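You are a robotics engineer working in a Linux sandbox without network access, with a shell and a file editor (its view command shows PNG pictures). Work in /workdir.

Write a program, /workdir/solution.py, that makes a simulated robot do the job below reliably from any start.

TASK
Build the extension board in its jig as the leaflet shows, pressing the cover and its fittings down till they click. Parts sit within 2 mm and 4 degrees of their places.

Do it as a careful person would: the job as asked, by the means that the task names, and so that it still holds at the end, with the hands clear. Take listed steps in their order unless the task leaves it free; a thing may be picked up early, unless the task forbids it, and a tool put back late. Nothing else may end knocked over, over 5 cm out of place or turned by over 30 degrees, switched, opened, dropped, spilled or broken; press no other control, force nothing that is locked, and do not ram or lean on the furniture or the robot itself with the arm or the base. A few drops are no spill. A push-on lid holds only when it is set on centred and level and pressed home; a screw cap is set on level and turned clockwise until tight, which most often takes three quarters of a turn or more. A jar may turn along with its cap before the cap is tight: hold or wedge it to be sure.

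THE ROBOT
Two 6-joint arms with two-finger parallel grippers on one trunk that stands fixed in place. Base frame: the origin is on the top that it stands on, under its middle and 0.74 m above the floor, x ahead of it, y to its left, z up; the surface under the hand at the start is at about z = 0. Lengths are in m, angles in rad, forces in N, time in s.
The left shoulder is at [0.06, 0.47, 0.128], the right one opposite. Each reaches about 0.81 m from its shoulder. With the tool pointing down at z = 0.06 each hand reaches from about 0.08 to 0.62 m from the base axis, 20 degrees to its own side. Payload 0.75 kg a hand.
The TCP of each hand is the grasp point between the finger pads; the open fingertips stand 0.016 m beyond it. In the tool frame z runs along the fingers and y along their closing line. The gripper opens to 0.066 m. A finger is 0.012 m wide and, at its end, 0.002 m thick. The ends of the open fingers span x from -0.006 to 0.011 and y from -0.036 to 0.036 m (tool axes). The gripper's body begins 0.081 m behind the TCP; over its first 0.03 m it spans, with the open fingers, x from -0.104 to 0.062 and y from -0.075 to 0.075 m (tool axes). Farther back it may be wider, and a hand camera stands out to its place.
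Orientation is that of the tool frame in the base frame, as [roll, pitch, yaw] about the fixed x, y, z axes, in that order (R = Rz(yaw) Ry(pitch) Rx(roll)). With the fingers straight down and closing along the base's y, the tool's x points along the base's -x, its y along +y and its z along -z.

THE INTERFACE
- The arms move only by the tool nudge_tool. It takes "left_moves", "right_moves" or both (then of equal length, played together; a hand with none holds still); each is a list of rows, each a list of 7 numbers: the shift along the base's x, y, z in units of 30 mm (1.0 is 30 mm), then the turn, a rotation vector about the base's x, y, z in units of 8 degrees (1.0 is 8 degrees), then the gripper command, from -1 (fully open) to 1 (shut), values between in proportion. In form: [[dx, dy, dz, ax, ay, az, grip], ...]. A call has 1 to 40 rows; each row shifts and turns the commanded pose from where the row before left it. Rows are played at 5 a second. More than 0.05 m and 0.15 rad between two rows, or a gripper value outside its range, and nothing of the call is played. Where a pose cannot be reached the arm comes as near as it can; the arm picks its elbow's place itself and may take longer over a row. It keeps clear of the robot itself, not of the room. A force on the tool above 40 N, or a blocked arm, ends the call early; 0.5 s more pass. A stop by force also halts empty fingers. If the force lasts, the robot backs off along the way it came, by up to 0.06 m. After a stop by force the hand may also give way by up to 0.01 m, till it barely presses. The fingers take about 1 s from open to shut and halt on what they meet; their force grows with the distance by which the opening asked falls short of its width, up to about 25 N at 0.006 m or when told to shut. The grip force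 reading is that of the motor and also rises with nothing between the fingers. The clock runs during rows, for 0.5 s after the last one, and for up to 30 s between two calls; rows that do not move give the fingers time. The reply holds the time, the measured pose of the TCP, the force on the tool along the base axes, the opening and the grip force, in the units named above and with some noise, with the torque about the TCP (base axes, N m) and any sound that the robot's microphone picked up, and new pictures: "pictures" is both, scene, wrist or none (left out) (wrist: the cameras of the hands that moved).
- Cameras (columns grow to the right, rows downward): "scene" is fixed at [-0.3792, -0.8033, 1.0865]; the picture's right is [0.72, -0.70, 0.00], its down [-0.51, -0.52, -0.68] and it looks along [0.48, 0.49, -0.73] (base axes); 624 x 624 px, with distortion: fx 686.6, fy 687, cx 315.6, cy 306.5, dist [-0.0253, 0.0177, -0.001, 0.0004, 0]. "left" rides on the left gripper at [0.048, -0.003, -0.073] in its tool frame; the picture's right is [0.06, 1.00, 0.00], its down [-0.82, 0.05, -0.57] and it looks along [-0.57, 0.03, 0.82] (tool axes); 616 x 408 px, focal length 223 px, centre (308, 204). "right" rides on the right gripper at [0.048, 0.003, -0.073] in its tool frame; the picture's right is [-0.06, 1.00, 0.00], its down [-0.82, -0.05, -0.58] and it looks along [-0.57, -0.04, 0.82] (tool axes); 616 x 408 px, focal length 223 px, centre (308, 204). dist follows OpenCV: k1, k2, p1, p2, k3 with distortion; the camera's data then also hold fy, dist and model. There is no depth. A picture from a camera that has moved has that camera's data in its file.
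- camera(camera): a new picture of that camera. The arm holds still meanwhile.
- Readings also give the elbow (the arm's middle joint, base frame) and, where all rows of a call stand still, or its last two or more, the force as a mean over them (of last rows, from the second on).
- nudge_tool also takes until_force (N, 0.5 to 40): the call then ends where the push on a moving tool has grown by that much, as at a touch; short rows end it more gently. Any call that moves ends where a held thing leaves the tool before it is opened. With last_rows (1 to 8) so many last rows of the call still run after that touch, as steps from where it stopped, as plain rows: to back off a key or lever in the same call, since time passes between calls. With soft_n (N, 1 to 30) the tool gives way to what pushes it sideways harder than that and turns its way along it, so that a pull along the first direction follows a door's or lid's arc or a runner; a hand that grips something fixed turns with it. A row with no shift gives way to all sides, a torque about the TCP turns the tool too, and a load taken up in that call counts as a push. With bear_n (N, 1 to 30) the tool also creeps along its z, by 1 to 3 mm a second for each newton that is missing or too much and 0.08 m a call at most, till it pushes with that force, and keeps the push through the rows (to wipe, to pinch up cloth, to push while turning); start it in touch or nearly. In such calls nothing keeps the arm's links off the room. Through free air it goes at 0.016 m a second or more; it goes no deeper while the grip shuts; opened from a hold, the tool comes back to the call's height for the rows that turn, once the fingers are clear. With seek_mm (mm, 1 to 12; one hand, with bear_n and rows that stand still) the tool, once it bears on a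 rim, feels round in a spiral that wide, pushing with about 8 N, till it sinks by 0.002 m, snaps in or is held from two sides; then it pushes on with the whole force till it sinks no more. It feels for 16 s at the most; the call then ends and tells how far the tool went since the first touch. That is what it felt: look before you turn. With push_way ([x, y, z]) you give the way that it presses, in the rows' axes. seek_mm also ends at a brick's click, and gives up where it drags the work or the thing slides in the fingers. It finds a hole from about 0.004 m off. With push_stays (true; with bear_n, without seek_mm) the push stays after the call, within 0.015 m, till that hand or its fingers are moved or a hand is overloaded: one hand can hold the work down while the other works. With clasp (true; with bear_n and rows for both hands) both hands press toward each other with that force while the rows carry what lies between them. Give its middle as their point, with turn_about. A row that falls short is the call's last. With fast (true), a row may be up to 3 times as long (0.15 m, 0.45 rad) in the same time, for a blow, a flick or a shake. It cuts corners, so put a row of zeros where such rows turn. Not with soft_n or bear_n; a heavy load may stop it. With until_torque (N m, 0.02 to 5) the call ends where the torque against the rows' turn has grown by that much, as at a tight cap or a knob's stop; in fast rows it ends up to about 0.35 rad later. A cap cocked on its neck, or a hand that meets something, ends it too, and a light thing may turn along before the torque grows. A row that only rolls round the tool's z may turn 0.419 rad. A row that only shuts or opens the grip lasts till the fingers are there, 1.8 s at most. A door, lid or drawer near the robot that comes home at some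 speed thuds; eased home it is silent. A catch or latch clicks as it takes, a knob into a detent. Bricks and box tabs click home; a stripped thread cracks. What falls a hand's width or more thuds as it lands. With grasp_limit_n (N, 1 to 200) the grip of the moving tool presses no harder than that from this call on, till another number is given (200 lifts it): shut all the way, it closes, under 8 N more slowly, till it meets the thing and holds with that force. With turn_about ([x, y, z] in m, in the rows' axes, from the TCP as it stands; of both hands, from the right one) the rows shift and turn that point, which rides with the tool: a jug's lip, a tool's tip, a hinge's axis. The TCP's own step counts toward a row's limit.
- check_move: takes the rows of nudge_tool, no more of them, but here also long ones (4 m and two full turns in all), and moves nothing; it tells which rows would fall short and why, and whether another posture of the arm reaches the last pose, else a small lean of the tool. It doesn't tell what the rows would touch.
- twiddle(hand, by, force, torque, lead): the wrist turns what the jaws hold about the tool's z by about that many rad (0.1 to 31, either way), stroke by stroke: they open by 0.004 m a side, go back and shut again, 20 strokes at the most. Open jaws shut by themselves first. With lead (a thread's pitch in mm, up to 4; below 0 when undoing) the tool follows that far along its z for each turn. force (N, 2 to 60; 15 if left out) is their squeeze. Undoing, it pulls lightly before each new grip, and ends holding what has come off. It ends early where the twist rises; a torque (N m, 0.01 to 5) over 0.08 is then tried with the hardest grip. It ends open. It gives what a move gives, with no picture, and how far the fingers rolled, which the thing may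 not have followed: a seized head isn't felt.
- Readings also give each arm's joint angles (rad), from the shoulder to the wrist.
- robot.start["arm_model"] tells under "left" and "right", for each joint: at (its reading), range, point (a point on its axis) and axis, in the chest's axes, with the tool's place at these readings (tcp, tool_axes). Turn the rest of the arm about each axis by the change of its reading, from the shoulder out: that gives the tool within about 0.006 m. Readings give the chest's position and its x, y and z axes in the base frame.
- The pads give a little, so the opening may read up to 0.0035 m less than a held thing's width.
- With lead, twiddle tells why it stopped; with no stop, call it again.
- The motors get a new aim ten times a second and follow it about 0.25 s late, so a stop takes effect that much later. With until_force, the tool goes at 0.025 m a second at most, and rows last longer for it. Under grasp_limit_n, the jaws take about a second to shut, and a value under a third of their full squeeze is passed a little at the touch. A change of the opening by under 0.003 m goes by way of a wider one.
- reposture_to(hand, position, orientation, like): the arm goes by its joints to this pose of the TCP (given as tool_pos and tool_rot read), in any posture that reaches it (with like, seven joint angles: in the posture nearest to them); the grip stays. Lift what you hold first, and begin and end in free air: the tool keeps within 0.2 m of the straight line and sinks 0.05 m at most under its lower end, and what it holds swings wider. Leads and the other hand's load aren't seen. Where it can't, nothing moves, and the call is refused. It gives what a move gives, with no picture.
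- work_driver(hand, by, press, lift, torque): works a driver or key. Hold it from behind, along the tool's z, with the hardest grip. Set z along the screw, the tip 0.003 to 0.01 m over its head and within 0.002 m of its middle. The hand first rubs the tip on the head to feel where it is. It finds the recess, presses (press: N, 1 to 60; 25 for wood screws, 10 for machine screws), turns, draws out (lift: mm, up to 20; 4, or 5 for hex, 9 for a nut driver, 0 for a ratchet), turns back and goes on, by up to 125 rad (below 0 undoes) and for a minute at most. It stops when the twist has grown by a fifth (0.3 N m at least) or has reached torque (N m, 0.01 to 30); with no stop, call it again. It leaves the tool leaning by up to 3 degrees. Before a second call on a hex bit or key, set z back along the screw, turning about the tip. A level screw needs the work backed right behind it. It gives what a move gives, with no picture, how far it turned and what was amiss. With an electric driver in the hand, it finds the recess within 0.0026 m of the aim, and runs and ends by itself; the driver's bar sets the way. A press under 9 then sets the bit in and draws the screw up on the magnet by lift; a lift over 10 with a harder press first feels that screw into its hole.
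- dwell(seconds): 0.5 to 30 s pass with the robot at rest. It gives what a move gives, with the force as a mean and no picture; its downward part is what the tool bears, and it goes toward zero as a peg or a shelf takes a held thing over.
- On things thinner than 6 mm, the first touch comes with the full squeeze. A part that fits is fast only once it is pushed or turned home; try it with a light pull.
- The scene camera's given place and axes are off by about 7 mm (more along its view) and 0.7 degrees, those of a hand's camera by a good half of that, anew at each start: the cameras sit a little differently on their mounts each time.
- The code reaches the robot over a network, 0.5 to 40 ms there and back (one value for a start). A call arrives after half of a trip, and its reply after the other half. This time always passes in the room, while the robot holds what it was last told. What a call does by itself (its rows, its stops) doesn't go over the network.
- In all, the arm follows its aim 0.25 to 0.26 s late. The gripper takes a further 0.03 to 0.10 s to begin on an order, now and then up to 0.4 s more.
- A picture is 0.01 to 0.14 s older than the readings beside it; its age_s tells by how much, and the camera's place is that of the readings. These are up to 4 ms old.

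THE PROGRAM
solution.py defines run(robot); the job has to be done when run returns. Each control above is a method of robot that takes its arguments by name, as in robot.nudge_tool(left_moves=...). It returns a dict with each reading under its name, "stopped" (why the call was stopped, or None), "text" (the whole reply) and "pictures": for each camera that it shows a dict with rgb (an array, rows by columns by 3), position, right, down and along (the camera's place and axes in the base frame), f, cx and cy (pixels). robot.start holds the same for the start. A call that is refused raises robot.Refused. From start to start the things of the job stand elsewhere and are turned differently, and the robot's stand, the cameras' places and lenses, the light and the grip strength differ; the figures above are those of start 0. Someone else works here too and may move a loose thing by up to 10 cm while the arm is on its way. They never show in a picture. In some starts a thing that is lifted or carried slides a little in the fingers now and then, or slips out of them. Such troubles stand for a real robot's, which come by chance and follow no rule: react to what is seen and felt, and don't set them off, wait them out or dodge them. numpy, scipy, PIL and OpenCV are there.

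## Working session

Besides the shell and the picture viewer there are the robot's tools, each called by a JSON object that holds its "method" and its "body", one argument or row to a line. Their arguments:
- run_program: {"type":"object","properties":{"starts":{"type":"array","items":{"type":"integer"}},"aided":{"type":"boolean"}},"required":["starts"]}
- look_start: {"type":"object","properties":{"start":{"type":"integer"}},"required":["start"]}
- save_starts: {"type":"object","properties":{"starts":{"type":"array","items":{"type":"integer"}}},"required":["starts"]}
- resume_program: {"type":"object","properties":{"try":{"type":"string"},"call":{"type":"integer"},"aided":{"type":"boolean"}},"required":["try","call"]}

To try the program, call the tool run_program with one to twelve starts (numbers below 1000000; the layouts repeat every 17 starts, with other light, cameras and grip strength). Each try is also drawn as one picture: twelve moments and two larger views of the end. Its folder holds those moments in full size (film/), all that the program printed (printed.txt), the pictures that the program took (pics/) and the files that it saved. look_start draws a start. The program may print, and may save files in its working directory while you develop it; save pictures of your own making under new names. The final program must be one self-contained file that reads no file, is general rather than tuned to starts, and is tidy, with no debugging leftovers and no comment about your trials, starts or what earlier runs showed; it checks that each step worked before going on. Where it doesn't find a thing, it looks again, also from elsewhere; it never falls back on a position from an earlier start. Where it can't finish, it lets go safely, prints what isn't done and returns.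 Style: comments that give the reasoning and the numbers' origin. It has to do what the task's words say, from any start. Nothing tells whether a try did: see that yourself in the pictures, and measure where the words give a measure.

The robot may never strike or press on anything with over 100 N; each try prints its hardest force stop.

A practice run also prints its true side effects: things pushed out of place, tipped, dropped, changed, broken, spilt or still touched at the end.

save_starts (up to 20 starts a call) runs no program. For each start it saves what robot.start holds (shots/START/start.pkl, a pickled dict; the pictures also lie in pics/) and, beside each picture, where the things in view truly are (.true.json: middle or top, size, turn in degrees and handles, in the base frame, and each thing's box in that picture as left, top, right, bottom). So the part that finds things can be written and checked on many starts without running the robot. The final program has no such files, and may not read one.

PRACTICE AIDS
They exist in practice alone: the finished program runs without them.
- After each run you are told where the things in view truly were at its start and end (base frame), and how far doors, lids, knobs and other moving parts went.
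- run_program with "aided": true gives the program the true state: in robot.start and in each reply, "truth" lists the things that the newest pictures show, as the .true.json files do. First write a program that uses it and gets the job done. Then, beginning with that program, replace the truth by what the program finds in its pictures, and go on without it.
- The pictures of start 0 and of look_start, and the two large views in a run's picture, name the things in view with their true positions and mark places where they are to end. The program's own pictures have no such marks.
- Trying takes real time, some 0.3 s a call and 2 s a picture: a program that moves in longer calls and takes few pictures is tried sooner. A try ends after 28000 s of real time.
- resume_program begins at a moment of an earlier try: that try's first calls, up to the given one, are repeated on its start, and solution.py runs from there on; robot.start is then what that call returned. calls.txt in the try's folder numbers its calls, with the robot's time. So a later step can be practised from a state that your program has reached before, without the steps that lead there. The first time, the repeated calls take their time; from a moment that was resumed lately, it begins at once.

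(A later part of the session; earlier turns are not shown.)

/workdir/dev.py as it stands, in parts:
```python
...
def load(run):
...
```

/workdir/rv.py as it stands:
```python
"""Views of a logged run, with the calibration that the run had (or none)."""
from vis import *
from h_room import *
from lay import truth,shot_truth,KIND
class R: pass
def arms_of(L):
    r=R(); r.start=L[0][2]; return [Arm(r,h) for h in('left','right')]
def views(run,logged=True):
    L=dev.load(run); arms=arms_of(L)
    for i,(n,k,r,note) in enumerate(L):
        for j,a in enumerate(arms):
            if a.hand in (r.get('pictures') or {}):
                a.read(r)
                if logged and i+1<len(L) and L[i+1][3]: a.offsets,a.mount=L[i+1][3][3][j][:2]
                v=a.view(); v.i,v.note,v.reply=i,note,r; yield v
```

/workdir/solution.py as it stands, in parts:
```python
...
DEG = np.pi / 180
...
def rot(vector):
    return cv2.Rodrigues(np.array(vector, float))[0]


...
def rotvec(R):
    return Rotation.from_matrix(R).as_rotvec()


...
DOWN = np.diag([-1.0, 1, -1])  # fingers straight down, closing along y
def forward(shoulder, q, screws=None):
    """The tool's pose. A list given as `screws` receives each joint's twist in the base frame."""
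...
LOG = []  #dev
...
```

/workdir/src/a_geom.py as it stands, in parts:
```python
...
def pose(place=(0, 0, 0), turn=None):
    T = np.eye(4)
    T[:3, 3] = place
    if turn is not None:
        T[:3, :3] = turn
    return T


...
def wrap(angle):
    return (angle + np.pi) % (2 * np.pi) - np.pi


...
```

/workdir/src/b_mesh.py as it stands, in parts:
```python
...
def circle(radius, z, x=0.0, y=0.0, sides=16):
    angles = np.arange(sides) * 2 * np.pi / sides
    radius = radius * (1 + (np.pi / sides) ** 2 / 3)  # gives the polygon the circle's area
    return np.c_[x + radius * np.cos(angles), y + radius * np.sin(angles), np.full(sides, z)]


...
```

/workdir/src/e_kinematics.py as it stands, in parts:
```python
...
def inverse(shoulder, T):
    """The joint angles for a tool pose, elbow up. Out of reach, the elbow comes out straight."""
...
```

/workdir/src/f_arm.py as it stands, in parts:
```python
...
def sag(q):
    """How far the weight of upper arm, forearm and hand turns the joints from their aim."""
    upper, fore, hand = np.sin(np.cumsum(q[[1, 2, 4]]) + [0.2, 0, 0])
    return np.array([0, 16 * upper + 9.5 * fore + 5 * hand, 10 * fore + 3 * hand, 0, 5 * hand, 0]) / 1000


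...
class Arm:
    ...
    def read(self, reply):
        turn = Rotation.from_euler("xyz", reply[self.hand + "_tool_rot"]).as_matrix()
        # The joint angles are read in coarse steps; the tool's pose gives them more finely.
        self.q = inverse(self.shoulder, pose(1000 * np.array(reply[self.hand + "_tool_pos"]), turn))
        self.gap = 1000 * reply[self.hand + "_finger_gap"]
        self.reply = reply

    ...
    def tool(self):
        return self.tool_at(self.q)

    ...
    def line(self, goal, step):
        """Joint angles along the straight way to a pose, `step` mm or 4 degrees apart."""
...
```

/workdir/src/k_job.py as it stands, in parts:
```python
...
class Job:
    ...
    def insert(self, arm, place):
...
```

```bash
cd /workdir && export OMP_NUM_THREADS=1 OPENBLAS_NUM_THREADS=1 && cat > x1.py <<'E'
import sys,pickle; sys.path.insert(0,'/workdir/src'); sys.path.insert(0,'/workdir')
from f_arm import *
def plot(series,out,W=1500,H=230,lo=-50,hi=50):
    ims=[]
    for ss in series:
        im=np.full((H,W,3),255,np.uint8); n=max(len(s) for s in ss)
        for g in range(lo,hi+1,10):
            y=int((hi-g)/(hi-lo)*(H-1)); cv2.line(im,(0,y),(W,y),(220,220,220) if g else (150,150,150))
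        for s,c in zip(ss,[(0,0,255),(255,0,0),(0,150,0),(0,0,0)]):
            p=np.c_[np.arange(len(s))/(n-1)*(W-1),(hi-np.array(s))/(hi-lo)*(H-1)].round().astype(np.int32)
            cv2.polylines(im,[p],False,c,1,cv2.LINE_AA)
            for x in p: cv2.circle(im,tuple(x.tolist()),1,c,-1)
        im[-1]=0; ims.append(im)
    cv2.imwrite(out,np.vstack(ims))
def qof(r,h):
    sh=np.array([60.,470*(1 if h=='left' else -1),128])
    return inverse(sh,pose(1000*np.array(r[h+'_tool_pos']),Rotation.from_euler('xyz',r[h+'_tool_rot']).as_matrix()))
if __name__=='__main__':
    L=pickle.load(open('runs/004_start5/log.pkl','rb')); h='right'; sh=np.array([60.,-470,128])
    A=[];Q=[]
    for n,k,r,C in L[:62]:
        T=C[h].copy(); T[:3,3]*=1000; A.append(inverse(sh,T)); Q.append(qof(r,h))
    A=np.array(A);Q=np.array(Q); plot([[(A-A[0])[:,j]*1e3,(Q-A[0])[:,j]*1e3,(A-Q)[:,j]*1e3] for j in range(6)],'v/a.png',W=1000,H=200)
E
python x1.py
```

```text
(no output)
```

View /workdir/v/a.png

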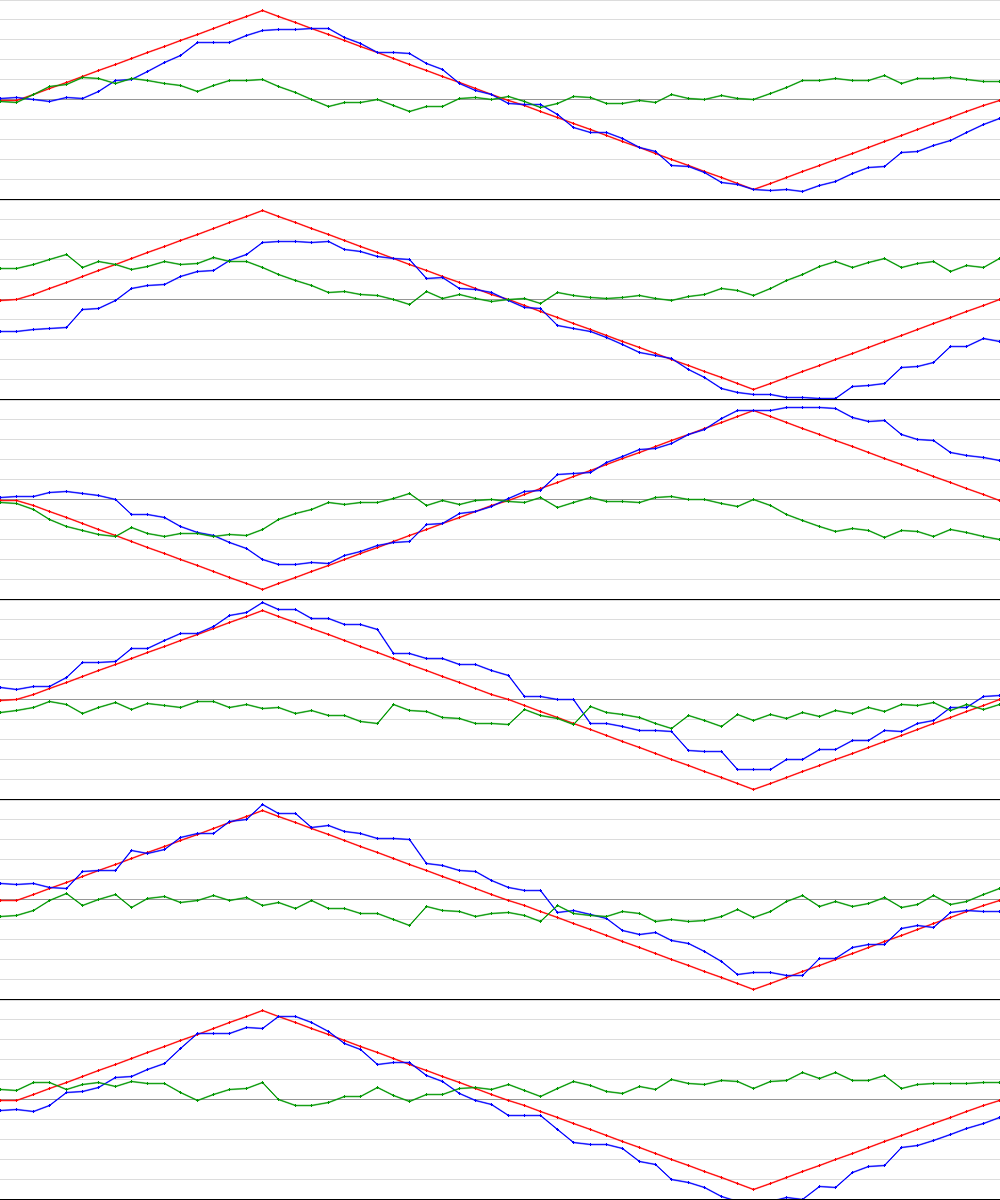

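```bash
cd /workdir && cat > x2.py <<'E'
import sys,pickle; sys.path.insert(0,'/workdir/src'); sys.path.insert(0,'/workdir')
from f_arm import *
def run(robot):
    arms=[Arm(robot,h) for h in('left','right')]; LOG=[]
    C=[forward(a.shoulder,a.q) for a in arms]
    def go(seq,tag,still=1):
        k={}
        for j,a in enumerate(arms):
            rows=[]
            for T in seq:
                T=T[j]; rows.append(np.r_[(T-C[j])[:3,3]/30,rotvec(T[:3,:3]@C[j][:3,:3].T)/(8*DEG),-1].tolist()); C[j]=T
            k[a.hand+'_moves']=rows+[[0]*6+[-1]]*still
        r=robot.nudge_tool(**k,pictures='none'); r.pop('truth',None)
        LOG.append((tag,r,[c.copy() for c in C]))
    def lin(G,n):
        S=list(C); return [[pose(s[:3,3]+(g-s)[:3,3]*k/n,rot(rotvec(g[:3,:3]@s[:3,:3].T)*k/n)@s[:3,:3]) for s,g in zip(S,G)] for k in range(1,n+1)]
    G=[pose((270,60,140),rot(-Z*1.2)@DOWN),pose((300,-300,140),DOWN)]
    off=lambda d,w:[pose(g[:3,3]+d,rot(w)@g[:3,:3]) for g in G]
    try:
        go(lin(G,14),'go')
        for k in range(8): go([G],'zero')
        for k in range(1,31): go([off(0*Z,Z*k*.002)],'roll')
        go(lin(G,2),'back')
        for k in range(1,51): go([off(-Z*k*.3,0*Z)],'down')
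        go(lin(G,2),'back')
        for k in range(1,51): go([off(X*k*.3,0*Z)],'x')
        go(lin(G,2),'back')
        for k in range(1,51): go([off(-Z*k*.3,Z*.05*(-1)**k)],'downkick')
        go(lin(G,2),'back')
        for k in range(1,51): go([off(X*k*.3,Z*.05*(-1)**k)],'xkick')
    finally: pickle.dump(LOG,open('log.pkl','wb'))
E
cp x2.py solution.py
```

```text
(no output)
```

{"method": "run_program", "body": {
  "starts": [5],
  "aided": true
}}

```text
start 5: the program ran to its end; ended at 227 s after 243 calls; force stops 0; side effects: none; picture: runs/013_start5/film.png
truly, at the start (base frame, m): white lower shell middle [0.331, 0.301, 0.011], turned -93.0 degrees; red contact strip middle [0.134, -0.303, 0.012], turned 90.0 degrees; green contact strip middle [0.363, -0.375, 0.017], turned -90.0 degrees; black contact strip middle [0.421, -0.517, 0.012], turned 180.0 degrees; terminal block middle [0.519, 0.222, 0.01], turned -2.0 degrees; blue cover middle [0.429, -0.075, 0.014], turned 86.0 degrees; socket insert middle [0.545, -0.38, 0.01], turned 5.0 degrees; socket insert middle [0.434, -0.278, 0.01], turned -86.0 degrees; socket insert middle [0.451, -0.381, 0.01], turned 62.0 degrees; socket insert middle [0.506, -0.564, 0.01], turned -86.0 degrees; switch module middle [0.199, 0.234, 0.011], turned -130.0 degrees; fuse holder middle [0.207, 0.136, 0.011], turned -52.0 degrees; pilot lens middle [0.524, 0.336, 0.01], turned -61.0 degrees; leaflet middle [0.601, -0.04, 0.133], turned -87.0 degrees; strip stand middle [0.33, -0.375, 0.006], turned -90.0 degrees; small parts stand middle [0.405, 0.295, 0.007], turned -90.0 degrees
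truly, at the end (base frame, m): white lower shell middle [0.331, 0.301, 0.011], turned -93.0 degrees; red contact strip middle [0.134, -0.303, 0.012], turned 90.0 degrees; green contact strip middle [0.363, -0.375, 0.017], turned -90.0 degrees; black contact strip middle [0.421, -0.517, 0.012], turned 180.0 degrees; terminal block middle [0.519, 0.222, 0.01], turned -2.0 degrees; blue cover middle [0.429, -0.075, 0.014], turned 86.0 degrees; socket insert middle [0.545, -0.38, 0.01], turned 5.0 degrees; socket insert middle [0.434, -0.278, 0.01], turned -86.0 degrees; socket insert middle [0.451, -0.381, 0.01], turned 62.0 degrees; socket insert middle [0.506, -0.564, 0.01], turned -86.0 degrees; switch module middle [0.199, 0.234, 0.011], turned -130.0 degrees; fuse holder middle [0.207, 0.136, 0.011], turned -52.0 degrees; pilot lens middle [0.524, 0.336, 0.01], turned -61.0 degrees; strip stand middle [0.33, -0.375, 0.006], turned -90.0 degrees; small parts stand middle [0.405, 0.295, 0.007], turned -90.0 degrees; leaflet middle [0.601, -0.04, 0.133], turned -87.0 degrees
```

```bash
cd /workdir && export OMP_NUM_THREADS=1 OPENBLAS_NUM_THREADS=1 && cat > x3.py <<'E'
from x1 import *
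L=pickle.load(open(f'runs/{sys.argv[1]}/log.pkl','rb')); j=int(sys.argv[2]); h=('left','right')[j]; sh=np.array([60.,470*(1-2*j),128])
A=np.array([inverse(sh,C[j]) for _,r,C in L]); Q=np.array([qof(r,h) for _,r,C in L]); D=Q-Q[0]
plot([[(A-A[0])[:,j]*1e3,D[:,j]*1e3,(A-Q+[sag(q) for q in Q])[:,j]*1e3] for j in range(6)],'v/a.png',W=1700,H=190,lo=-40,hi=40)
E
python x3.py 013_start5 1
```

```text
(no output)
```

View /workdir/v/a.png

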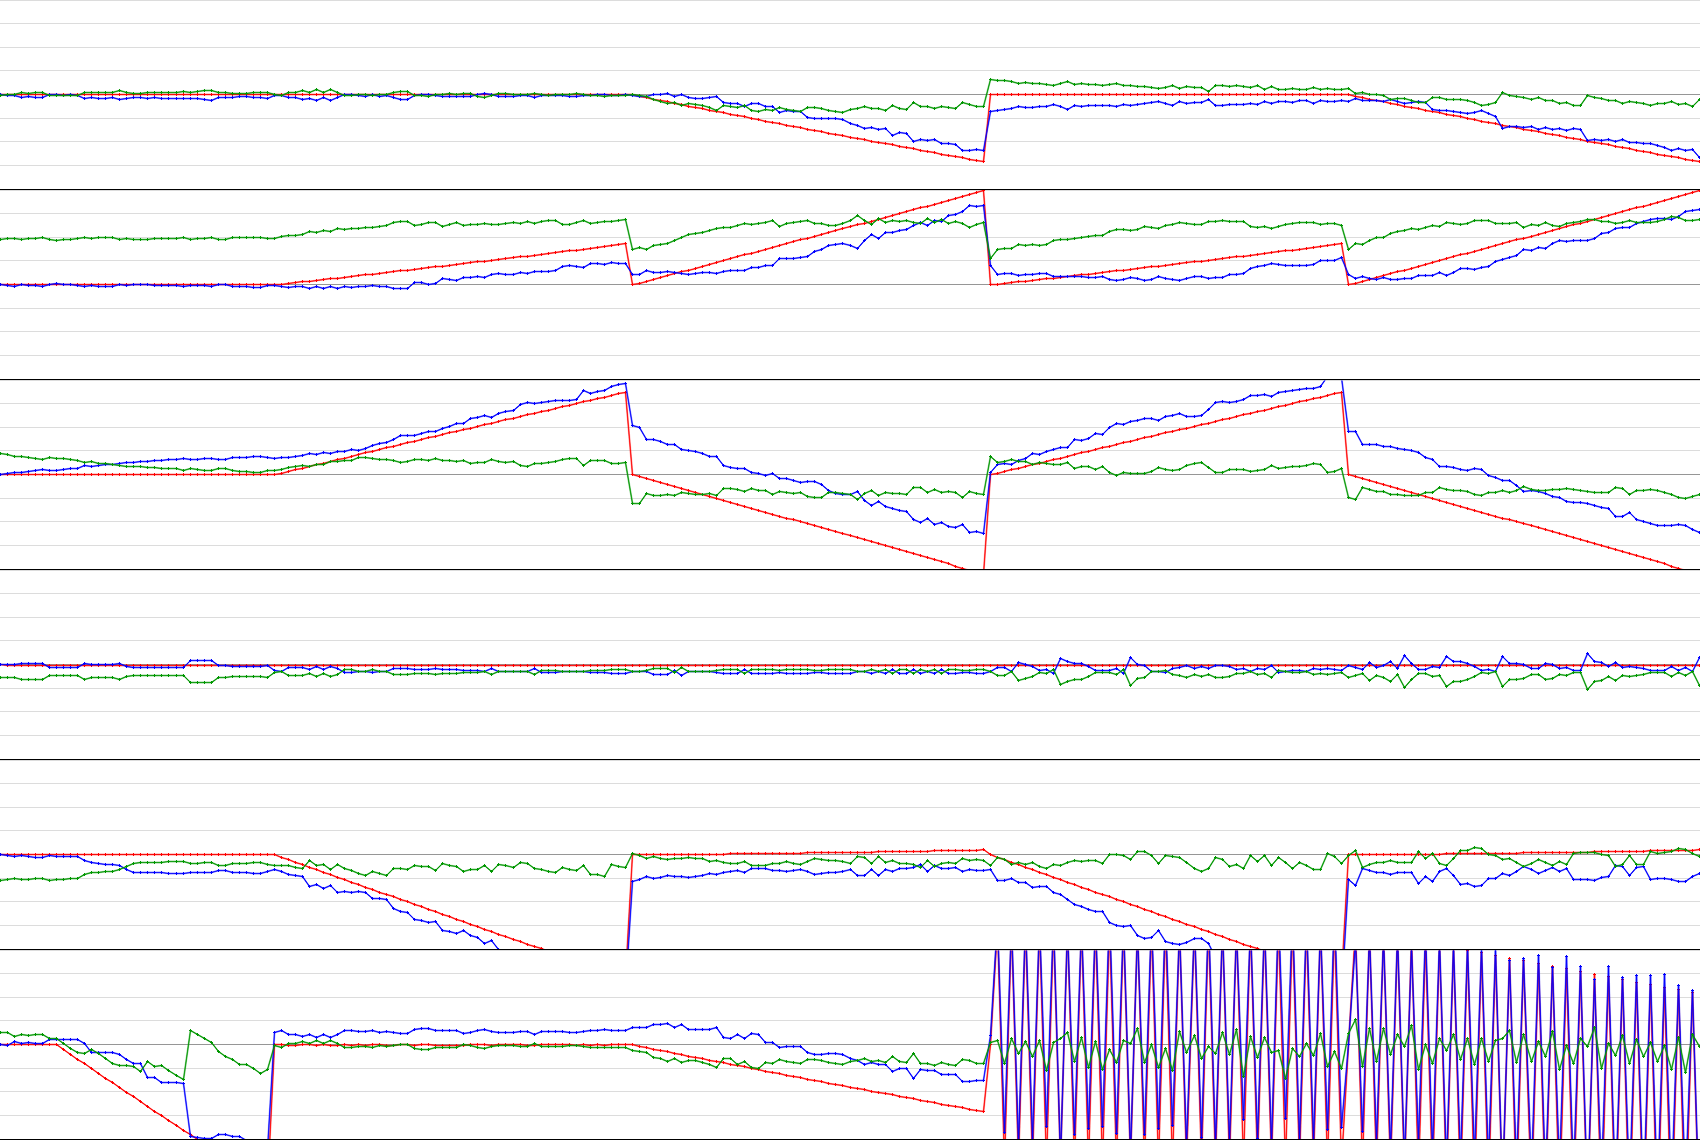

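```bash
cd /workdir && export OMP_NUM_THREADS=1 OPENBLAS_NUM_THREADS=1 && cat > x4.py <<'E'
from x1 import *
L=pickle.load(open(f'runs/013_start5/log.pkl','rb'))
f=lambda a:' '.join('%6.1f'%x for x in a)
for i in range(int(sys.argv[1]),int(sys.argv[2])):
    tag,r,C=L[i]; s=''
    for j,h in enumerate(('left','right')):
        sh=np.array([60.,470*(1-2*j),128]); q=qof(r,h); q0=qof(L[0][1],h)
        s+=f((q-q0)*1e3)+' | '
    print(i,tag,s,r['right_joint angles'])
E
python x4.py 0 70
```

```text
0 go    0.0    0.0    0.0    0.0    0.0    0.0 |    0.0    0.0    0.0    0.0    0.0    0.0 |  [0.616, -0.175, 0.0, 2.056, 0.005, 1.264, 0.611]
1 zero    0.1   -0.4    0.2    0.0    0.1    0.1 |   -0.3   -0.1    0.4    0.0   -0.4   -0.3 |  [0.616, -0.175, 0.0, 2.056, 0.005, 1.264, 0.611]
2 zero    0.1   -0.4   -0.0    0.0    0.4    0.1 |   -0.4   -0.4    1.1    0.0   -0.7    1.6 |  [0.616, -0.175, 0.0, 2.056, 0.005, 1.264, 0.611]
3 zero    0.2   -0.8    0.2    0.0    0.6    0.2 |   -1.0    0.0    1.0    0.6   -0.2    0.8 |  [0.616, -0.175, 0.0, 2.056, 0.005, 1.264, 0.611]
4 zero    0.3   -1.2    0.5    0.0    0.7    0.3 |   -0.8   -0.2    1.6    0.6   -0.6    1.0 |  [0.616, -0.175, 0.0, 2.058, 0.005, 1.262, 0.611]
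5 zero    0.3   -1.2    0.5    0.0    0.7    0.3 |   -1.1   -0.2    2.0    0.6   -0.9    0.7 |  [0.616, -0.175, 0.0, 2.058, 0.005, 1.262, 0.611]
6 zero    0.4   -1.5    0.7    0.0    0.8    0.4 |   -1.2   -0.7    2.5    0.6   -1.0    0.6 |  [0.616, -0.176, 0.0, 2.058, 0.005, 1.262, 0.611]
7 zero   -0.3   -1.0   -0.5   -0.0    1.5   -0.3 |    0.2    0.3    1.7   -1.1   -0.1    2.5 |  [0.616, -0.176, 0.0, 2.058, 0.005, 1.262, 0.611]
8 zero   -0.4   -1.5    0.0   -0.0    1.5   -0.4 |    0.2    0.5    2.0   -1.1   -0.5    2.5 |  [0.616, -0.176, 0.0, 2.058, 0.005, 1.262, 0.611]
9 roll   -0.4   -1.6   -0.2   -0.0    1.8   -0.4 |   -0.1    0.3    2.2   -1.1   -0.5    2.2 |  [0.616, -0.176, 0.0, 2.058, 0.005, 1.262, 0.611]
10 roll   -0.1   -1.8   -0.3    0.0    2.0   -0.1 |    0.1    0.1    2.7   -1.1   -0.8    2.4 |  [0.616, -0.176, 0.0, 2.059, 0.005, 1.262, 0.611]
11 roll   -0.1   -1.8   -0.5    0.0    2.3   -0.1 |   -0.2   -0.1    2.9   -1.1   -0.8    2.2 |  [0.614, -0.176, 0.0, 2.059, 0.005, 1.262, 0.611]
12 roll   -0.1   -1.9   -0.8    0.0    2.6   -0.1 |   -1.3   -0.7    3.9    0.6   -2.4    0.5 |  [0.614, -0.176, 0.0, 2.059, 0.005, 1.262, 0.611]
13 roll    0.5   -3.4    0.6   -0.2    0.8    0.5 |   -1.2   -0.3    3.4    0.0   -3.1   -3.2 |  [0.614, -0.176, 0.0, 2.059, 0.005, 1.26, 0.607]
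14 roll    0.6   -3.8    1.1   -0.2    0.7    0.6 |   -1.3   -0.6    4.1    0.0   -3.5   -3.3 |  [0.614, -0.176, 0.0, 2.059, 0.005, 1.26, 0.607]
15 roll    0.6   -3.8    0.9   -0.2    1.0    0.6 |   -1.3   -0.5    4.4    0.0   -3.8   -3.3 |  [0.614, -0.176, 0.0, 2.059, 0.005, 1.26, 0.607]
16 roll    0.1   -3.2    0.3    0.7    9.7   -2.3 |   -1.1   -0.8    4.6    0.0   -3.9   -3.1 |  [0.614, -0.176, 0.0, 2.059, 0.005, 1.26, 0.607]
17 roll    0.1   -4.4    1.5    0.5    7.8   -2.2 |   -2.0    0.3    5.0    0.6   -4.4   -4.2 |  [0.614, -0.176, 0.0, 2.059, 0.005, 1.26, 0.607]
18 roll    0.2   -3.9    0.5    0.5    8.4   -2.1 |   -1.3   -0.1    5.3   -0.6   -6.0   -6.1 |  [0.614, -0.176, 0.0, 2.061, 0.005, 1.258, 0.606]
19 roll    0.2   -4.1    0.1    0.4    8.8   -6.1 |   -1.0    0.2    5.4   -1.2   -7.2   -7.7 |  [0.614, -0.176, 0.0, 2.061, 0.005, 1.257, 0.602]
20 roll   -0.1   -5.5    1.5    1.0    4.7   -5.3 |   -1.0    0.3    5.6   -1.2   -7.5   -7.7 |  [0.614, -0.176, 0.0, 2.061, 0.005, 1.257, 0.602]
21 roll    0.0   -5.0    0.8    1.0    5.0   -5.2 |   -1.3    0.2    5.8   -1.2   -7.5  -14.0 |  [0.614, -0.176, 0.0, 2.061, 0.005, 1.257, 0.595]
22 roll    0.0   -5.1    0.5    1.0    5.3   -5.2 |   -1.1   -0.1    6.1   -1.2   -7.5  -13.8 |  [0.614, -0.176, 0.0, 2.061, 0.005, 1.257, 0.595]
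23 roll    0.4   -4.3   -1.0    0.6    4.8  -17.8 |   -1.4   -0.3    6.2   -1.2   -7.5  -16.0 |  [0.614, -0.176, 0.0, 2.061, 0.003, 1.257, 0.593]
24 roll    0.7   -5.0    0.7    0.4    1.8  -17.4 |   -1.4   -0.2    6.5   -1.2   -7.9  -16.0 |  [0.614, -0.176, 0.0, 2.061, 0.003, 1.257, 0.593]
25 roll    0.7   -5.0    0.4    0.4    2.1  -17.4 |   -1.4   -0.2    6.5   -1.2   -7.9  -16.0 |  [0.614, -0.176, 0.0, 2.061, 0.003, 1.257, 0.593]
26 roll    0.7   -5.0    0.4    0.4    2.1  -17.4 |   -1.5   -0.6    7.0   -1.2   -7.9  -16.1 |  [0.614, -0.176, 0.0, 2.061, 0.003, 1.257, 0.593]
27 roll    0.8   -5.4    0.7    0.4    2.3  -17.3 |   -1.4   -0.0    6.4    1.7   -7.2  -38.9 |  [0.614, -0.176, 0.0, 2.061, 0.007, 1.257, 0.572]
28 roll    0.8   -5.4    0.7    0.4    2.3  -17.3 |   -1.6   -0.2    6.6    1.7   -7.2  -39.2 |  [0.614, -0.176, 0.0, 2.063, 0.007, 1.257, 0.572]
29 roll    0.2   -5.8    0.2    0.9   -1.2  -27.9 |   -1.9   -0.3    7.0    1.7   -7.5  -39.5 |  [0.614, -0.176, 0.0, 2.063, 0.007, 1.257, 0.572]
30 roll    0.7   -7.0    2.2    1.1    0.1  -27.4 |   -2.2   -0.5    7.2    1.7   -7.6  -39.8 |  [0.614, -0.176, 0.0, 2.063, 0.007, 1.257, 0.572]
31 roll    1.1   -5.9    0.1    0.3    5.0  -31.1 |   -1.1    0.2    6.5   -0.0   -6.5  -38.1 |  [0.614, -0.176, 0.0, 2.063, 0.007, 1.257, 0.572]
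32 roll    1.1   -5.9    0.1    0.3    5.0  -31.1 |   -1.1    0.2    6.5   -0.0   -6.5  -38.1 |  [0.614, -0.176, 0.0, 2.063, 0.007, 1.257, 0.572]
33 roll    1.1   -5.9   -0.2    0.3    5.3  -31.1 |   -1.0   -0.5    7.2   -0.6   -7.3  -38.8 |  [0.614, -0.176, 0.0, 2.063, 0.005, 1.257, 0.569]
34 roll    1.0   -5.7   -0.9    0.3    5.8  -31.2 |   -0.8   -0.8    7.5   -0.6   -7.3  -38.6 |  [0.614, -0.176, 0.0, 2.063, 0.005, 1.257, 0.569]
35 roll    0.7   -6.7    2.0    0.8   -1.3  -36.4 |   -0.8   -0.8    7.5   -0.6   -7.3  -40.6 |  [0.614, -0.176, 0.0, 2.063, 0.005, 1.257, 0.569]
36 roll    0.7   -6.1    1.1    1.0    1.0  -36.5 |   -1.0   -0.9    7.9   -0.6   -7.7  -40.9 |  [0.614, -0.176, 0.0, 2.063, 0.005, 1.257, 0.569]
37 roll    0.7   -6.1    1.1    1.0    1.0  -36.5 |   -1.0   -0.9    7.9   -0.6   -7.7  -40.9 |  [0.614, -0.176, 0.0, 2.063, 0.005, 1.257, 0.569]
38 roll    1.1   -7.5    3.4   -0.8    4.2  -38.9 |   -1.4   -0.3    7.3   -0.0   -6.8  -44.4 |  [0.616, -0.176, 0.0, 2.063, 0.005, 1.257, 0.567]
39 back    0.8   -7.1    2.3    0.1    4.9    3.7 |   -0.4   -0.3    6.9   -2.3   -6.3    5.4 |  [0.616, -0.176, 0.0, 2.063, 0.003, 1.257, 0.614]
40 down    0.9   -6.6    1.3    0.1    5.5    3.8 |   -0.0   -0.8    7.5   -2.9   -7.2    6.0 |  [0.616, -0.176, 0.0, 2.063, 0.003, 1.257, 0.614]
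41 down    0.9   -7.4    2.1    0.0    4.4    3.8 |   -1.3   -0.8    7.5   -1.2   -8.3    4.3 |  [0.616, -0.176, 0.0, 2.063, 0.003, 1.255, 0.614]
42 down    1.1   -7.2    1.8    0.0    4.5    4.0 |   -1.3   -0.7    7.8   -1.2   -8.7    4.3 |  [0.616, -0.176, 0.0, 2.063, 0.003, 1.255, 0.614]
43 down    1.1   -7.3    1.6    0.0    4.8    4.0 |   -2.0   -0.7    8.1   -1.2   -9.0    3.5 |  [0.616, -0.176, 0.0, 2.063, 0.003, 1.255, 0.614]
44 down    1.1   -7.3    1.3    0.0    5.1    4.0 |   -1.4   -1.5    8.9   -1.9  -13.5    4.3 |  [0.616, -0.176, 0.0, 2.065, 0.003, 1.251, 0.614]
45 down    1.1   -6.4    0.1    0.6    1.3    4.0 |   -2.3   -0.7    8.8   -0.7  -12.5    3.1 |  [0.616, -0.176, 0.0, 2.065, 0.003, 1.251, 0.614]
46 down    1.1   -6.4    0.1    0.6    1.3    4.0 |   -1.2   -1.6    9.7   -1.9  -14.2    4.5 |  [0.616, -0.176, 0.0, 2.065, 0.003, 1.251, 0.614]
47 down    1.1   -6.4    0.1    0.6    1.3    4.0 |   -2.3   -0.6    9.0   -0.7  -12.9    3.0 |  [0.616, -0.176, 0.0, 2.065, 0.003, 1.251, 0.614]
48 down    1.3   -6.5    0.6    0.3   -1.1    4.3 |   -1.2   -1.5    9.9   -1.7  -15.9    4.4 |  [0.616, -0.176, 0.0, 2.065, 0.003, 1.248, 0.614]
49 down    1.2   -6.9    1.3    0.3   -1.3    4.2 |    0.1   -0.8    9.9   -3.4  -15.4    6.3 |  [0.616, -0.176, 0.0, 2.066, 0.003, 1.248, 0.614]
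50 down    1.2   -6.9    1.6    0.3   -1.6    4.2 |    0.0   -1.1   10.6   -3.4  -15.8    6.2 |  [0.616, -0.176, 0.0, 2.066, 0.003, 1.248, 0.614]
51 down    1.2   -6.8    1.8    0.3   -1.9    4.2 |   -0.4   -0.5   10.3   -2.8  -15.3    5.6 |  [0.616, -0.176, 0.0, 2.066, 0.003, 1.248, 0.614]
52 down    0.9   -8.7    4.3    0.9   -6.7    3.9 |   -0.5   -0.8   11.0   -2.8  -15.7    5.5 |  [0.616, -0.176, 0.0, 2.066, 0.003, 1.248, 0.614]
53 down    0.9   -7.5    2.9    1.1   -4.4    3.8 |    0.0   -0.4   12.3   -3.4  -18.2    6.2 |  [0.616, -0.176, 0.0, 2.068, 0.003, 1.244, 0.614]
54 down    0.7   -7.6    3.4    1.1   -4.8    3.7 |   -0.5   -0.4   13.4   -2.8  -18.5    5.4 |  [0.616, -0.176, 0.0, 2.068, 0.003, 1.244, 0.614]
55 down    1.2   -8.3    6.8    0.9   -9.5    4.3 |   -0.3   -0.6   13.9   -2.8  -18.8    5.6 |  [0.616, -0.176, 0.0, 2.07, 0.003, 1.244, 0.614]
56 down    1.1   -8.0    6.5    0.9   -9.6    4.2 |   -1.3   -1.5   15.2   -1.4  -22.6    5.3 |  [0.616, -0.176, 0.0, 2.07, 0.003, 1.243, 0.614]
57 down    1.1   -6.8    5.4    1.1   -7.7    4.1 |   -1.8   -1.4   16.6   -1.4  -24.0    4.7 |  [0.616, -0.176, 0.0, 2.072, 0.003, 1.241, 0.616]
58 down    1.2   -8.1    7.8    0.9  -10.7    4.3 |   -1.8   -1.3   16.8   -1.4  -24.3    4.7 |  [0.616, -0.176, 0.0, 2.072, 0.003, 1.241, 0.616]
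59 down    0.9   -7.2    6.1    0.9   -9.9    4.0 |   -0.0    0.9   16.6   -2.0  -27.2    6.7 |  [0.616, -0.175, 0.0, 2.073, 0.003, 1.236, 0.616]
60 down    0.7   -7.6   10.3    0.9  -13.8    3.9 |    0.2    0.9   17.4   -2.0  -27.9    6.8 |  [0.616, -0.175, 0.0, 2.073, 0.003, 1.236, 0.616]
61 down    0.8   -7.8   11.0    0.9  -14.2    6.0 |    0.3    0.4   18.6   -2.0  -28.7    7.0 |  [0.616, -0.175, 0.0, 2.073, 0.003, 1.236, 0.616]
62 down    0.8   -7.7   11.2    0.9  -14.5    6.0 |   -0.4    0.8   18.5   -1.4  -28.2    6.1 |  [0.616, -0.175, 0.0, 2.073, 0.003, 1.236, 0.616]
63 down    0.6   -6.7   10.1    1.1  -12.4    5.7 |   -0.5    2.6   19.9   -2.0  -32.1    6.2 |  [0.616, -0.173, 0.0, 2.075, 0.003, 1.232, 0.616]
64 down    0.4   -7.3   14.7    0.9  -18.4    5.7 |   -0.6    2.2   20.6   -2.0  -32.5    6.1 |  [0.616, -0.173, 0.0, 2.075, 0.003, 1.232, 0.616]
65 down    0.4   -6.2   13.3    1.1  -16.1    5.6 |   -0.5    1.7   21.8   -2.0  -33.2    6.2 |  [0.616, -0.173, 0.0, 2.075, 0.003, 1.232, 0.616]
66 down    0.2   -6.3   13.8    1.1  -16.5    5.4 |   -0.8    3.3   22.0   -2.5  -32.1    5.0 |  [0.616, -0.173, 0.0, 2.079, 0.003, 1.23, 0.616]
67 down    0.3   -6.6   14.5    1.1  -17.0    5.6 |   -0.7    3.1   23.9   -2.5  -33.9    5.1 |  [0.616, -0.173, 0.0, 2.079, 0.003, 1.229, 0.616]
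68 down    0.4   -6.3   14.7    0.9  -19.5    5.7 |    0.3    3.7   24.3   -2.5  -34.9    6.2 |  [0.616, -0.173, 0.0, 2.08, 0.003, 1.229, 0.616]
69 down    0.7   -6.4   14.9    0.9  -19.5    6.0 |    0.7    3.3   25.1   -2.9  -37.5    6.7 |  [0.616, -0.173, 0.0, 2.08, 0.003, 1.227, 0.616]
```

```bash
cd /workdir && export OMP_NUM_THREADS=1 OPENBLAS_NUM_THREADS=1 && cat > x3.py <<'E'
from x1 import *
L=pickle.load(open(f'runs/{sys.argv[1]}/log.pkl','rb')); S=[]
for j,h in enumerate(('left','right')):
    sh=np.array([60.,470*(1-2*j),128])
    A=np.array([inverse(sh,C[j]) for _,r,C in L]); Q=np.array([qof(r,h) for _,r,C in L]); D=Q-Q[0]
    E=np.array([1000*np.array(r[h+'_tool_pos'])-C[j][:3,3] for _,r,C in L]); S.append(list((E-np.median(E,0)).T*4))
    lag=(A-Q+[sag(q) for q in Q])*1e3; S.append(list(lag[:,:3].T)); S.append(list(lag[:,3:].T))
plot(S,'v/a.png',W=1700,H=200,lo=-30,hi=30)
E
python x3.py 013_start5
```

```text
(no output)
```

View /workdir/v/a.png

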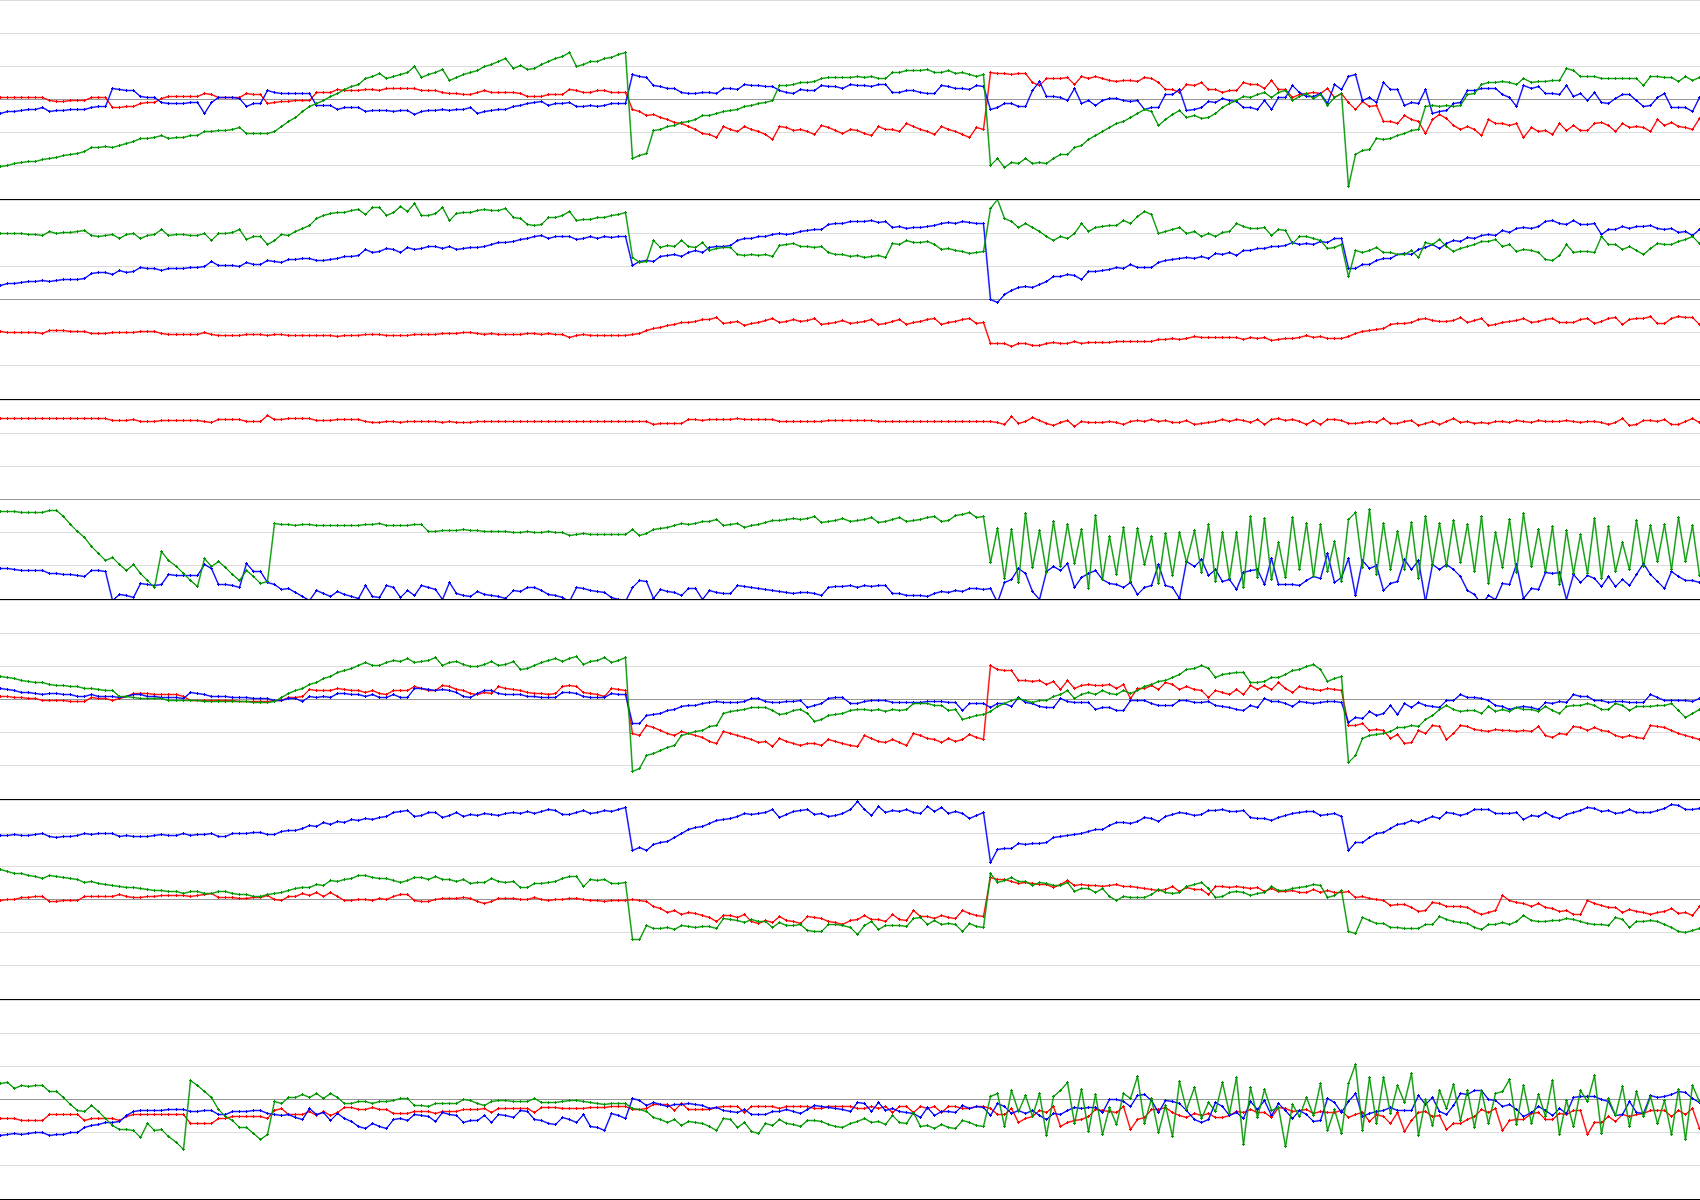

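```bash
cd /workdir && export OMP_NUM_THREADS=1 OPENBLAS_NUM_THREADS=1 && cat > x5.py <<'E'
from rv import *
import glob,pickle,os
from scipy.optimize import least_squares
def series(run):
    L=dev.load(run); arms=arms_of(L); C=[forward(a.shoulder,a.aim) for a in arms]; out=[]; seg=[0,0]
    print(run,[np.round(L[0][2][h+'_tool_rot'],3) for h in('left','right')],[(np.round(c[:3,3],1),np.round(rotvec(c[:3,:3]@DOWN.T)*1e3,0)) for c in C])
    for i in range(1,len(L)):
        n,k,r,note=L[i]
        if 'refused' in r or n!='nudge_tool': continue
        j=0 if 'left_moves' in k else 1; arm=arms[j]; q0=arm.q; arm.read(r); Cs=[C[j]]
        for row in np.array(k[arm.hand+'_moves']): C[j]=pose(C[j][:3,3]+30*row[:3],rot(row[3:6]*8*DEG)@C[j][:3,:3]); Cs.append(C[j])
        A=np.array([inverse(arm.shoulder,c) for c in Cs]); still=int((np.abs(A[::-1]-A[-1]).max(1)<1e-6).cumprod().sum())-1
        if r['stopped']: C[j]=forward(arm.shoulder,arm.q); seg[j]+=1; continue
        out.append(dict(run=run,j=j,seg=seg[j],q0=q0,q=arm.q,A=A,C=C[j],sh=arm.shoulder,still=still,z=arm.tool[2,3],phase=note[1] if isinstance(note[1],str) else note[0]))
    return out
if not os.path.exists('v/series.pkl'):
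    S=sum([series(os.path.basename(p)) for p in sorted(glob.glob('runs/01[12]_*'))],[]); pickle.dump(S,open('v/series.pkl','wb'))
S=pickle.load(open('v/series.pkl','rb')); print(len(S))
if __name__=='__main__':
    import collections; print(collections.Counter(s['phase'] for s in S))
E
python x5.py
```

```text
011_start1 [array([ 3.12, -0.01,  3.13]), array([-3.13, -0.01, -3.14])] [(array([344.6,  71.3, 222.2]), array([-5., -3., -8.])), (array([ 348.1, -230.4,  220.4]), array([ 3., -4.,  6.]))]
011_start2 [array([ 3.12, -0.01,  3.14]), array([-3.13, -0.02, -3.13])] [(array([329.9, 125.1, 264.2]), array([-3., -6., -6.])), (array([ 315.6, -156.9,  220.4]), array([6., 0., 8.]))]
011_start3 [array([ 3.13, -0.01,  3.14]), array([-3.13, -0.01, -3.14])] [(array([319. , 152.2, 262.9]), array([-5., -4., -4.])), (array([ 309.2, -169.7,  252.2]), array([ 3., -4.,  6.]))]
011_start4 [array([ 3.12, -0.01,  3.13]), array([-3.13, -0.01, -3.14])] [(array([345.6,  67. , 222.6]), array([-4., -3., -9.])), (array([ 290.6, -203. ,  290.8]), array([ 1., -5.,  2.]))]
011_start5 [array([ 3.12, -0.01,  3.13]), array([-3.13, -0.01, -3.14])] [(array([286.7,   7.4, 223.7]), array([ -8.,  -4., -13.])), (array([ 273.7, -225.1,  321.4]), array([ 2., -2.,  4.]))]
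011_start7 [array([ 3.12, -0.01,  3.13]), array([-3.13, -0.01, -3.14])] [(array([341.8,  87.6, 260.1]), array([-6., -5., -7.])), (array([ 294.5, -196.6,  272.4]), array([ 4., -3.,  4.]))]
011_start8 [array([ 3.13, -0.01,  3.14]), array([-3.13, -0.01, -3.14])] [(array([338.3,  96.9, 222. ]), array([-7., -3., -6.])), (array([ 304. , -180.5,  299. ]), array([ 2., -3.,  6.]))]
011_start9 [array([ 3.12, -0.01,  3.13]), array([-3.12, -0.01, -3.14])] [(array([340.5,  90.4, 221.7]), array([-3., -3., -7.])), (array([ 324.1, -138.3,  267.4]), array([ 4., -6.,  6.]))]
012_start17 [array([ 3.12, -0.01,  3.14]), array([-3.13, -0.01, -3.14])] [(array([284.5,  45.6, 272.3]), array([-6., -4., -6.])), (array([ 335.6, -248.9,  263.4]), array([ 1., -3.,  4.]))]
012_start18 [array([ 3.12, -0.01,  3.13]), array([-3.13, -0.01, -3.14])] [(array([345. ,  69.5, 222.9]), array([-5., -3., -7.])), (array([ 326.5, -260.8,  298.8]), array([ 1., -2.,  4.]))]
3020
Counter({'insert': 902, 'pick2': 588, 'press': 322, 'survey': 208, 'recover': 184, 'pick': 170, 'open': 119, 'hover': 86, 'descend': 83, 'close': 79, 'near': 69, 'lift': 67, 'leave': 58, 'done': 27, 'explore': 24, 'start': 12, 'carry': 12, 'jig': 10})
```

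```bash
cd /workdir && export OMP_NUM_THREADS=1 OPENBLAS_NUM_THREADS=1 && cat > x6.py <<'E'
from x5 import *
free={'survey','pick','hover','close','near','lift','leave','carry','explore','jig','done','start','pick2','recover'}
first={}
for s in S:
    if (s['run'],s['j']) not in first: first[s['run'],s['j']]=forward(s['sh'],s['A'][0])
D=[]
for s in S:
    if s['seg'] or s['phase'] not in free or s['z']<60: continue
    A=np.unwrap(s['A'],axis=0); d=np.diff(A,axis=0); sg=np.zeros(6)
    for j in range(6):
        x=d[np.abs(d[:,j])>2e-4,j][::-1]
        if len(x):
            run=x[(np.sign(x)==np.sign(x[0])).cumprod()>0].sum()
            if abs(run)>.04: sg[j]=np.sign(run)
    if not sg.any(): continue
    key=s['run'],s['j']; C=pose(s['C'][:3,3],s['C'][:3,:3]@first[key][:3,:3].T@DOWN)
    a=inverse(s['sh'],C); J=np.array([wrap(inverse(s['sh'],pose(e*.5)@C)-a)/.5 for e in np.eye(3)]).T
    D.append((key,s['q'],wrap(a-s['q'])*1e3,J*1e3,sg,s['still']))
keys=sorted({d[0] for d in D}); K=np.array([keys.index(d[0]) for d in D]); Q,LAG,J,SG,ST=[np.array([d[i] for d in D]) for i in range(1,6)]
print(len(D),np.bincount(ST))
up,fo,ha=np.sin(np.cumsum(Q[:,[1,2,4]],1)+[.2,0,0]).T; one=0*up+1
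def model(p):
    s1=p[0]*up+p[1]*fo+p[2]*ha+p[3]; s2=p[4]*fo+p[5]*ha+p[6]; s4=p[7]*ha+p[8]
    sagm=np.c_[0*one,s1,s2,0*one,s4,0*one]
    play=p[9:15]+np.c_[p[15]*np.abs(s1),p[16]*np.abs(s1),p[17]*np.abs(s2),0*one,0*one,0*one]
    return -sagm+SG*play-np.einsum('nij,nj->ni',J,p[18:].reshape(-1,3)[K])
m=SG!=0
r=least_squares(lambda p:np.r_[(model(p)-LAG)[m],p[18:]*.3],np.r_[16,9.5,5,0,10,3,0,5,0,np.ones(9),np.zeros(3*len(keys))],loss='soft_l1',f_scale=2)
print('sag',r.x[:9],'\nplay',r.x[9:18]); print(r.x[18:].reshape(-1,3).T)
E=np.where(m,LAG-model(r.x),np.nan); print('rms',np.nanstd(E,0),'mad',np.nanmedian(np.abs(E),0)*1.48)
for k,key in enumerate(keys): print(key,(K==k).sum(),np.nanmean((E*SG)[K==k],0),np.nanmean(E[K==k],0))
for s in (1,2): print(s,np.nanmean((E*SG)[ST==s],0))
E
python x6.py 2>&1 | grep -v Warn
```

```text
  for k,key in enumerate(keys): print(key,(K==k).sum(),np.nanmean((E*SG)[K==k],0),np.nanmean(E[K==k],0))
3020
648 [ 25 110 493  20]
sag [ 16.48 -14.09 -12.78  22.88  75.66 110.46 -54.41 -22.26  -8.11] 
play [ 5.87  3.62  8.63  2.93  1.46  5.88 -0.18  0.43 -0.01]
[[ 1.08  1.21  1.35  1.35  1.34  0.45  1.54  0.49  0.92  0.99  1.91  1.04 -0.02  0.7   0.7   0.5   0.78  0.67  1.08  0.36]
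 [-0.13 -0.08 -0.41 -1.48  0.47 -0.24  1.7   0.22  0.93 -0.53 -1.5   0.15 -0.09  0.42  0.32 -0.29  0.32  0.26 -0.23 -0.61]
 [-0.22  1.27  0.93  0.99  1.1   0.47  1.31  1.92  0.53  5.55  5.12  2.05  0.76  1.59  0.79  1.52  1.22  3.06  0.88  0.85]]
rms [139.49 154.13 110.13  72.38 178.57 240.74] mad [3.66 4.45 6.43 5.78 5.91 7.33]
('011_start1', 0) 34 [-1.3  -0.36 -0.18   nan -0.68  1.76] [ 0.26 -0.54  0.81   nan  0.28 -2.62]
('011_start1', 1) 57 [ 0.2   0.8  -0.72  2.91  0.41  1.18] [-0.28 -0.23  0.22  7.91 -0.32  5.43]
('011_start2', 0) 15 [ 0.78 -1.07 -3.98   nan -2.84 -0.44] [ 1.13  1.55 -1.97   nan -0.48 -3.77]
('011_start2', 1) 20 [ 1.99 -0.73  2.52  0.38  0.8   2.23] [-2.56 -1.51 -2.06  1.48 -2.41  5.36]
('011_start3', 0) 16 [-1.44  0.53  0.12   nan  0.74 -2.23] [ 0.47  0.32 -1.12   nan -1.36 -6.45]
('011_start3', 1) 14 [ 0.95 -0.26  3.71 -1.28  4.25  3.42] [-1.72  2.27 -3.81  2.07  2.63  6.15]
('011_start4', 0) 35 [ 0.23 -1.44 -1.38 -1.32 -0.25  1.16] [ 2.94 -0.84  1.52 -1.13  0.52 -7.86]
('011_start4', 1) 68 [ 0.96 -1.28  0.21 -2.72 -0.21 -2.36] [-1.3   0.75 -0.45  2.52 -1.07 -0.01]
('011_start5', 0) 35 [-1.91  0.58 -2.85 -0.42 -0.95  2.69] [  2.27  -0.31   0.3   -0.65   0.56 -11.03]
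('011_start5', 1) 20 [  2.14 -12.75 -16.39  25.61 -31.72   1.48] [ -3.55  26.25  29.91  25.61 -90.55   3.53]
('011_start7', 0) 42 [  0.77 268.12 -19.16 -96.2   61.86 186.79] [  -3.52 -164.86  268.7   133.73 -212.2  -192.74]
('011_start7', 1) 26 [0.46 1.01 3.16  nan 1.05 0.88] [-0.79 -0.49 -0.66   nan -0.38  1.32]
('011_start8', 0) 55 [ 0.59 -0.21 -1.42 -0.23 -0.34 -1.12] [ 0.5   0.94  0.01  2.    0.77 -1.12]
('011_start8', 1) 46 [ 0.58  1.07  3.54 -0.47  1.07  0.89] [-1.76 -2.26 -0.92  0.14 -1.23  3.19]
('011_start9', 0) 28 [-0.97 -0.22  0.38 -1.59  1.23  0.66] [ 1.04 -0.17  1.64 -0.89 -1.23 -6.8 ]
('011_start9', 1) 56 [ -95.03   62.27  -53.94   32.92  -91.99 -190.46] [-107.44  -30.92   97.86  -11.76 -153.63 -184.94]
('012_start17', 0) 17 [ 0.53  0.1   0.15   nan  0.07 -1.02] [ 1.66 -0.44  0.24   nan  0.09 -3.22]
('012_start17', 1) 23 [-1.23 -0.32 -1.99   nan -2.06 -1.3 ] [0.19 0.26 2.12  nan 0.73 4.55]
('012_start18', 0) 15 [-0.97  0.34 -0.24   nan -1.08 -0.73] [ 0.5   0.06 -0.09   nan -0.62 -5.68]
('012_start18', 1) 26 [-0.24 -0.42  1.15  0.51  0.54  0.47] [-0.96 -0.01 -1.03  5.05  0.28  0.62]
1 [-33.75 131.01 -43.7  -10.07 -27.77 -25.1 ]
2 [ 0.37 -0.95  1.45  0.79 -0.92  0.08]
```

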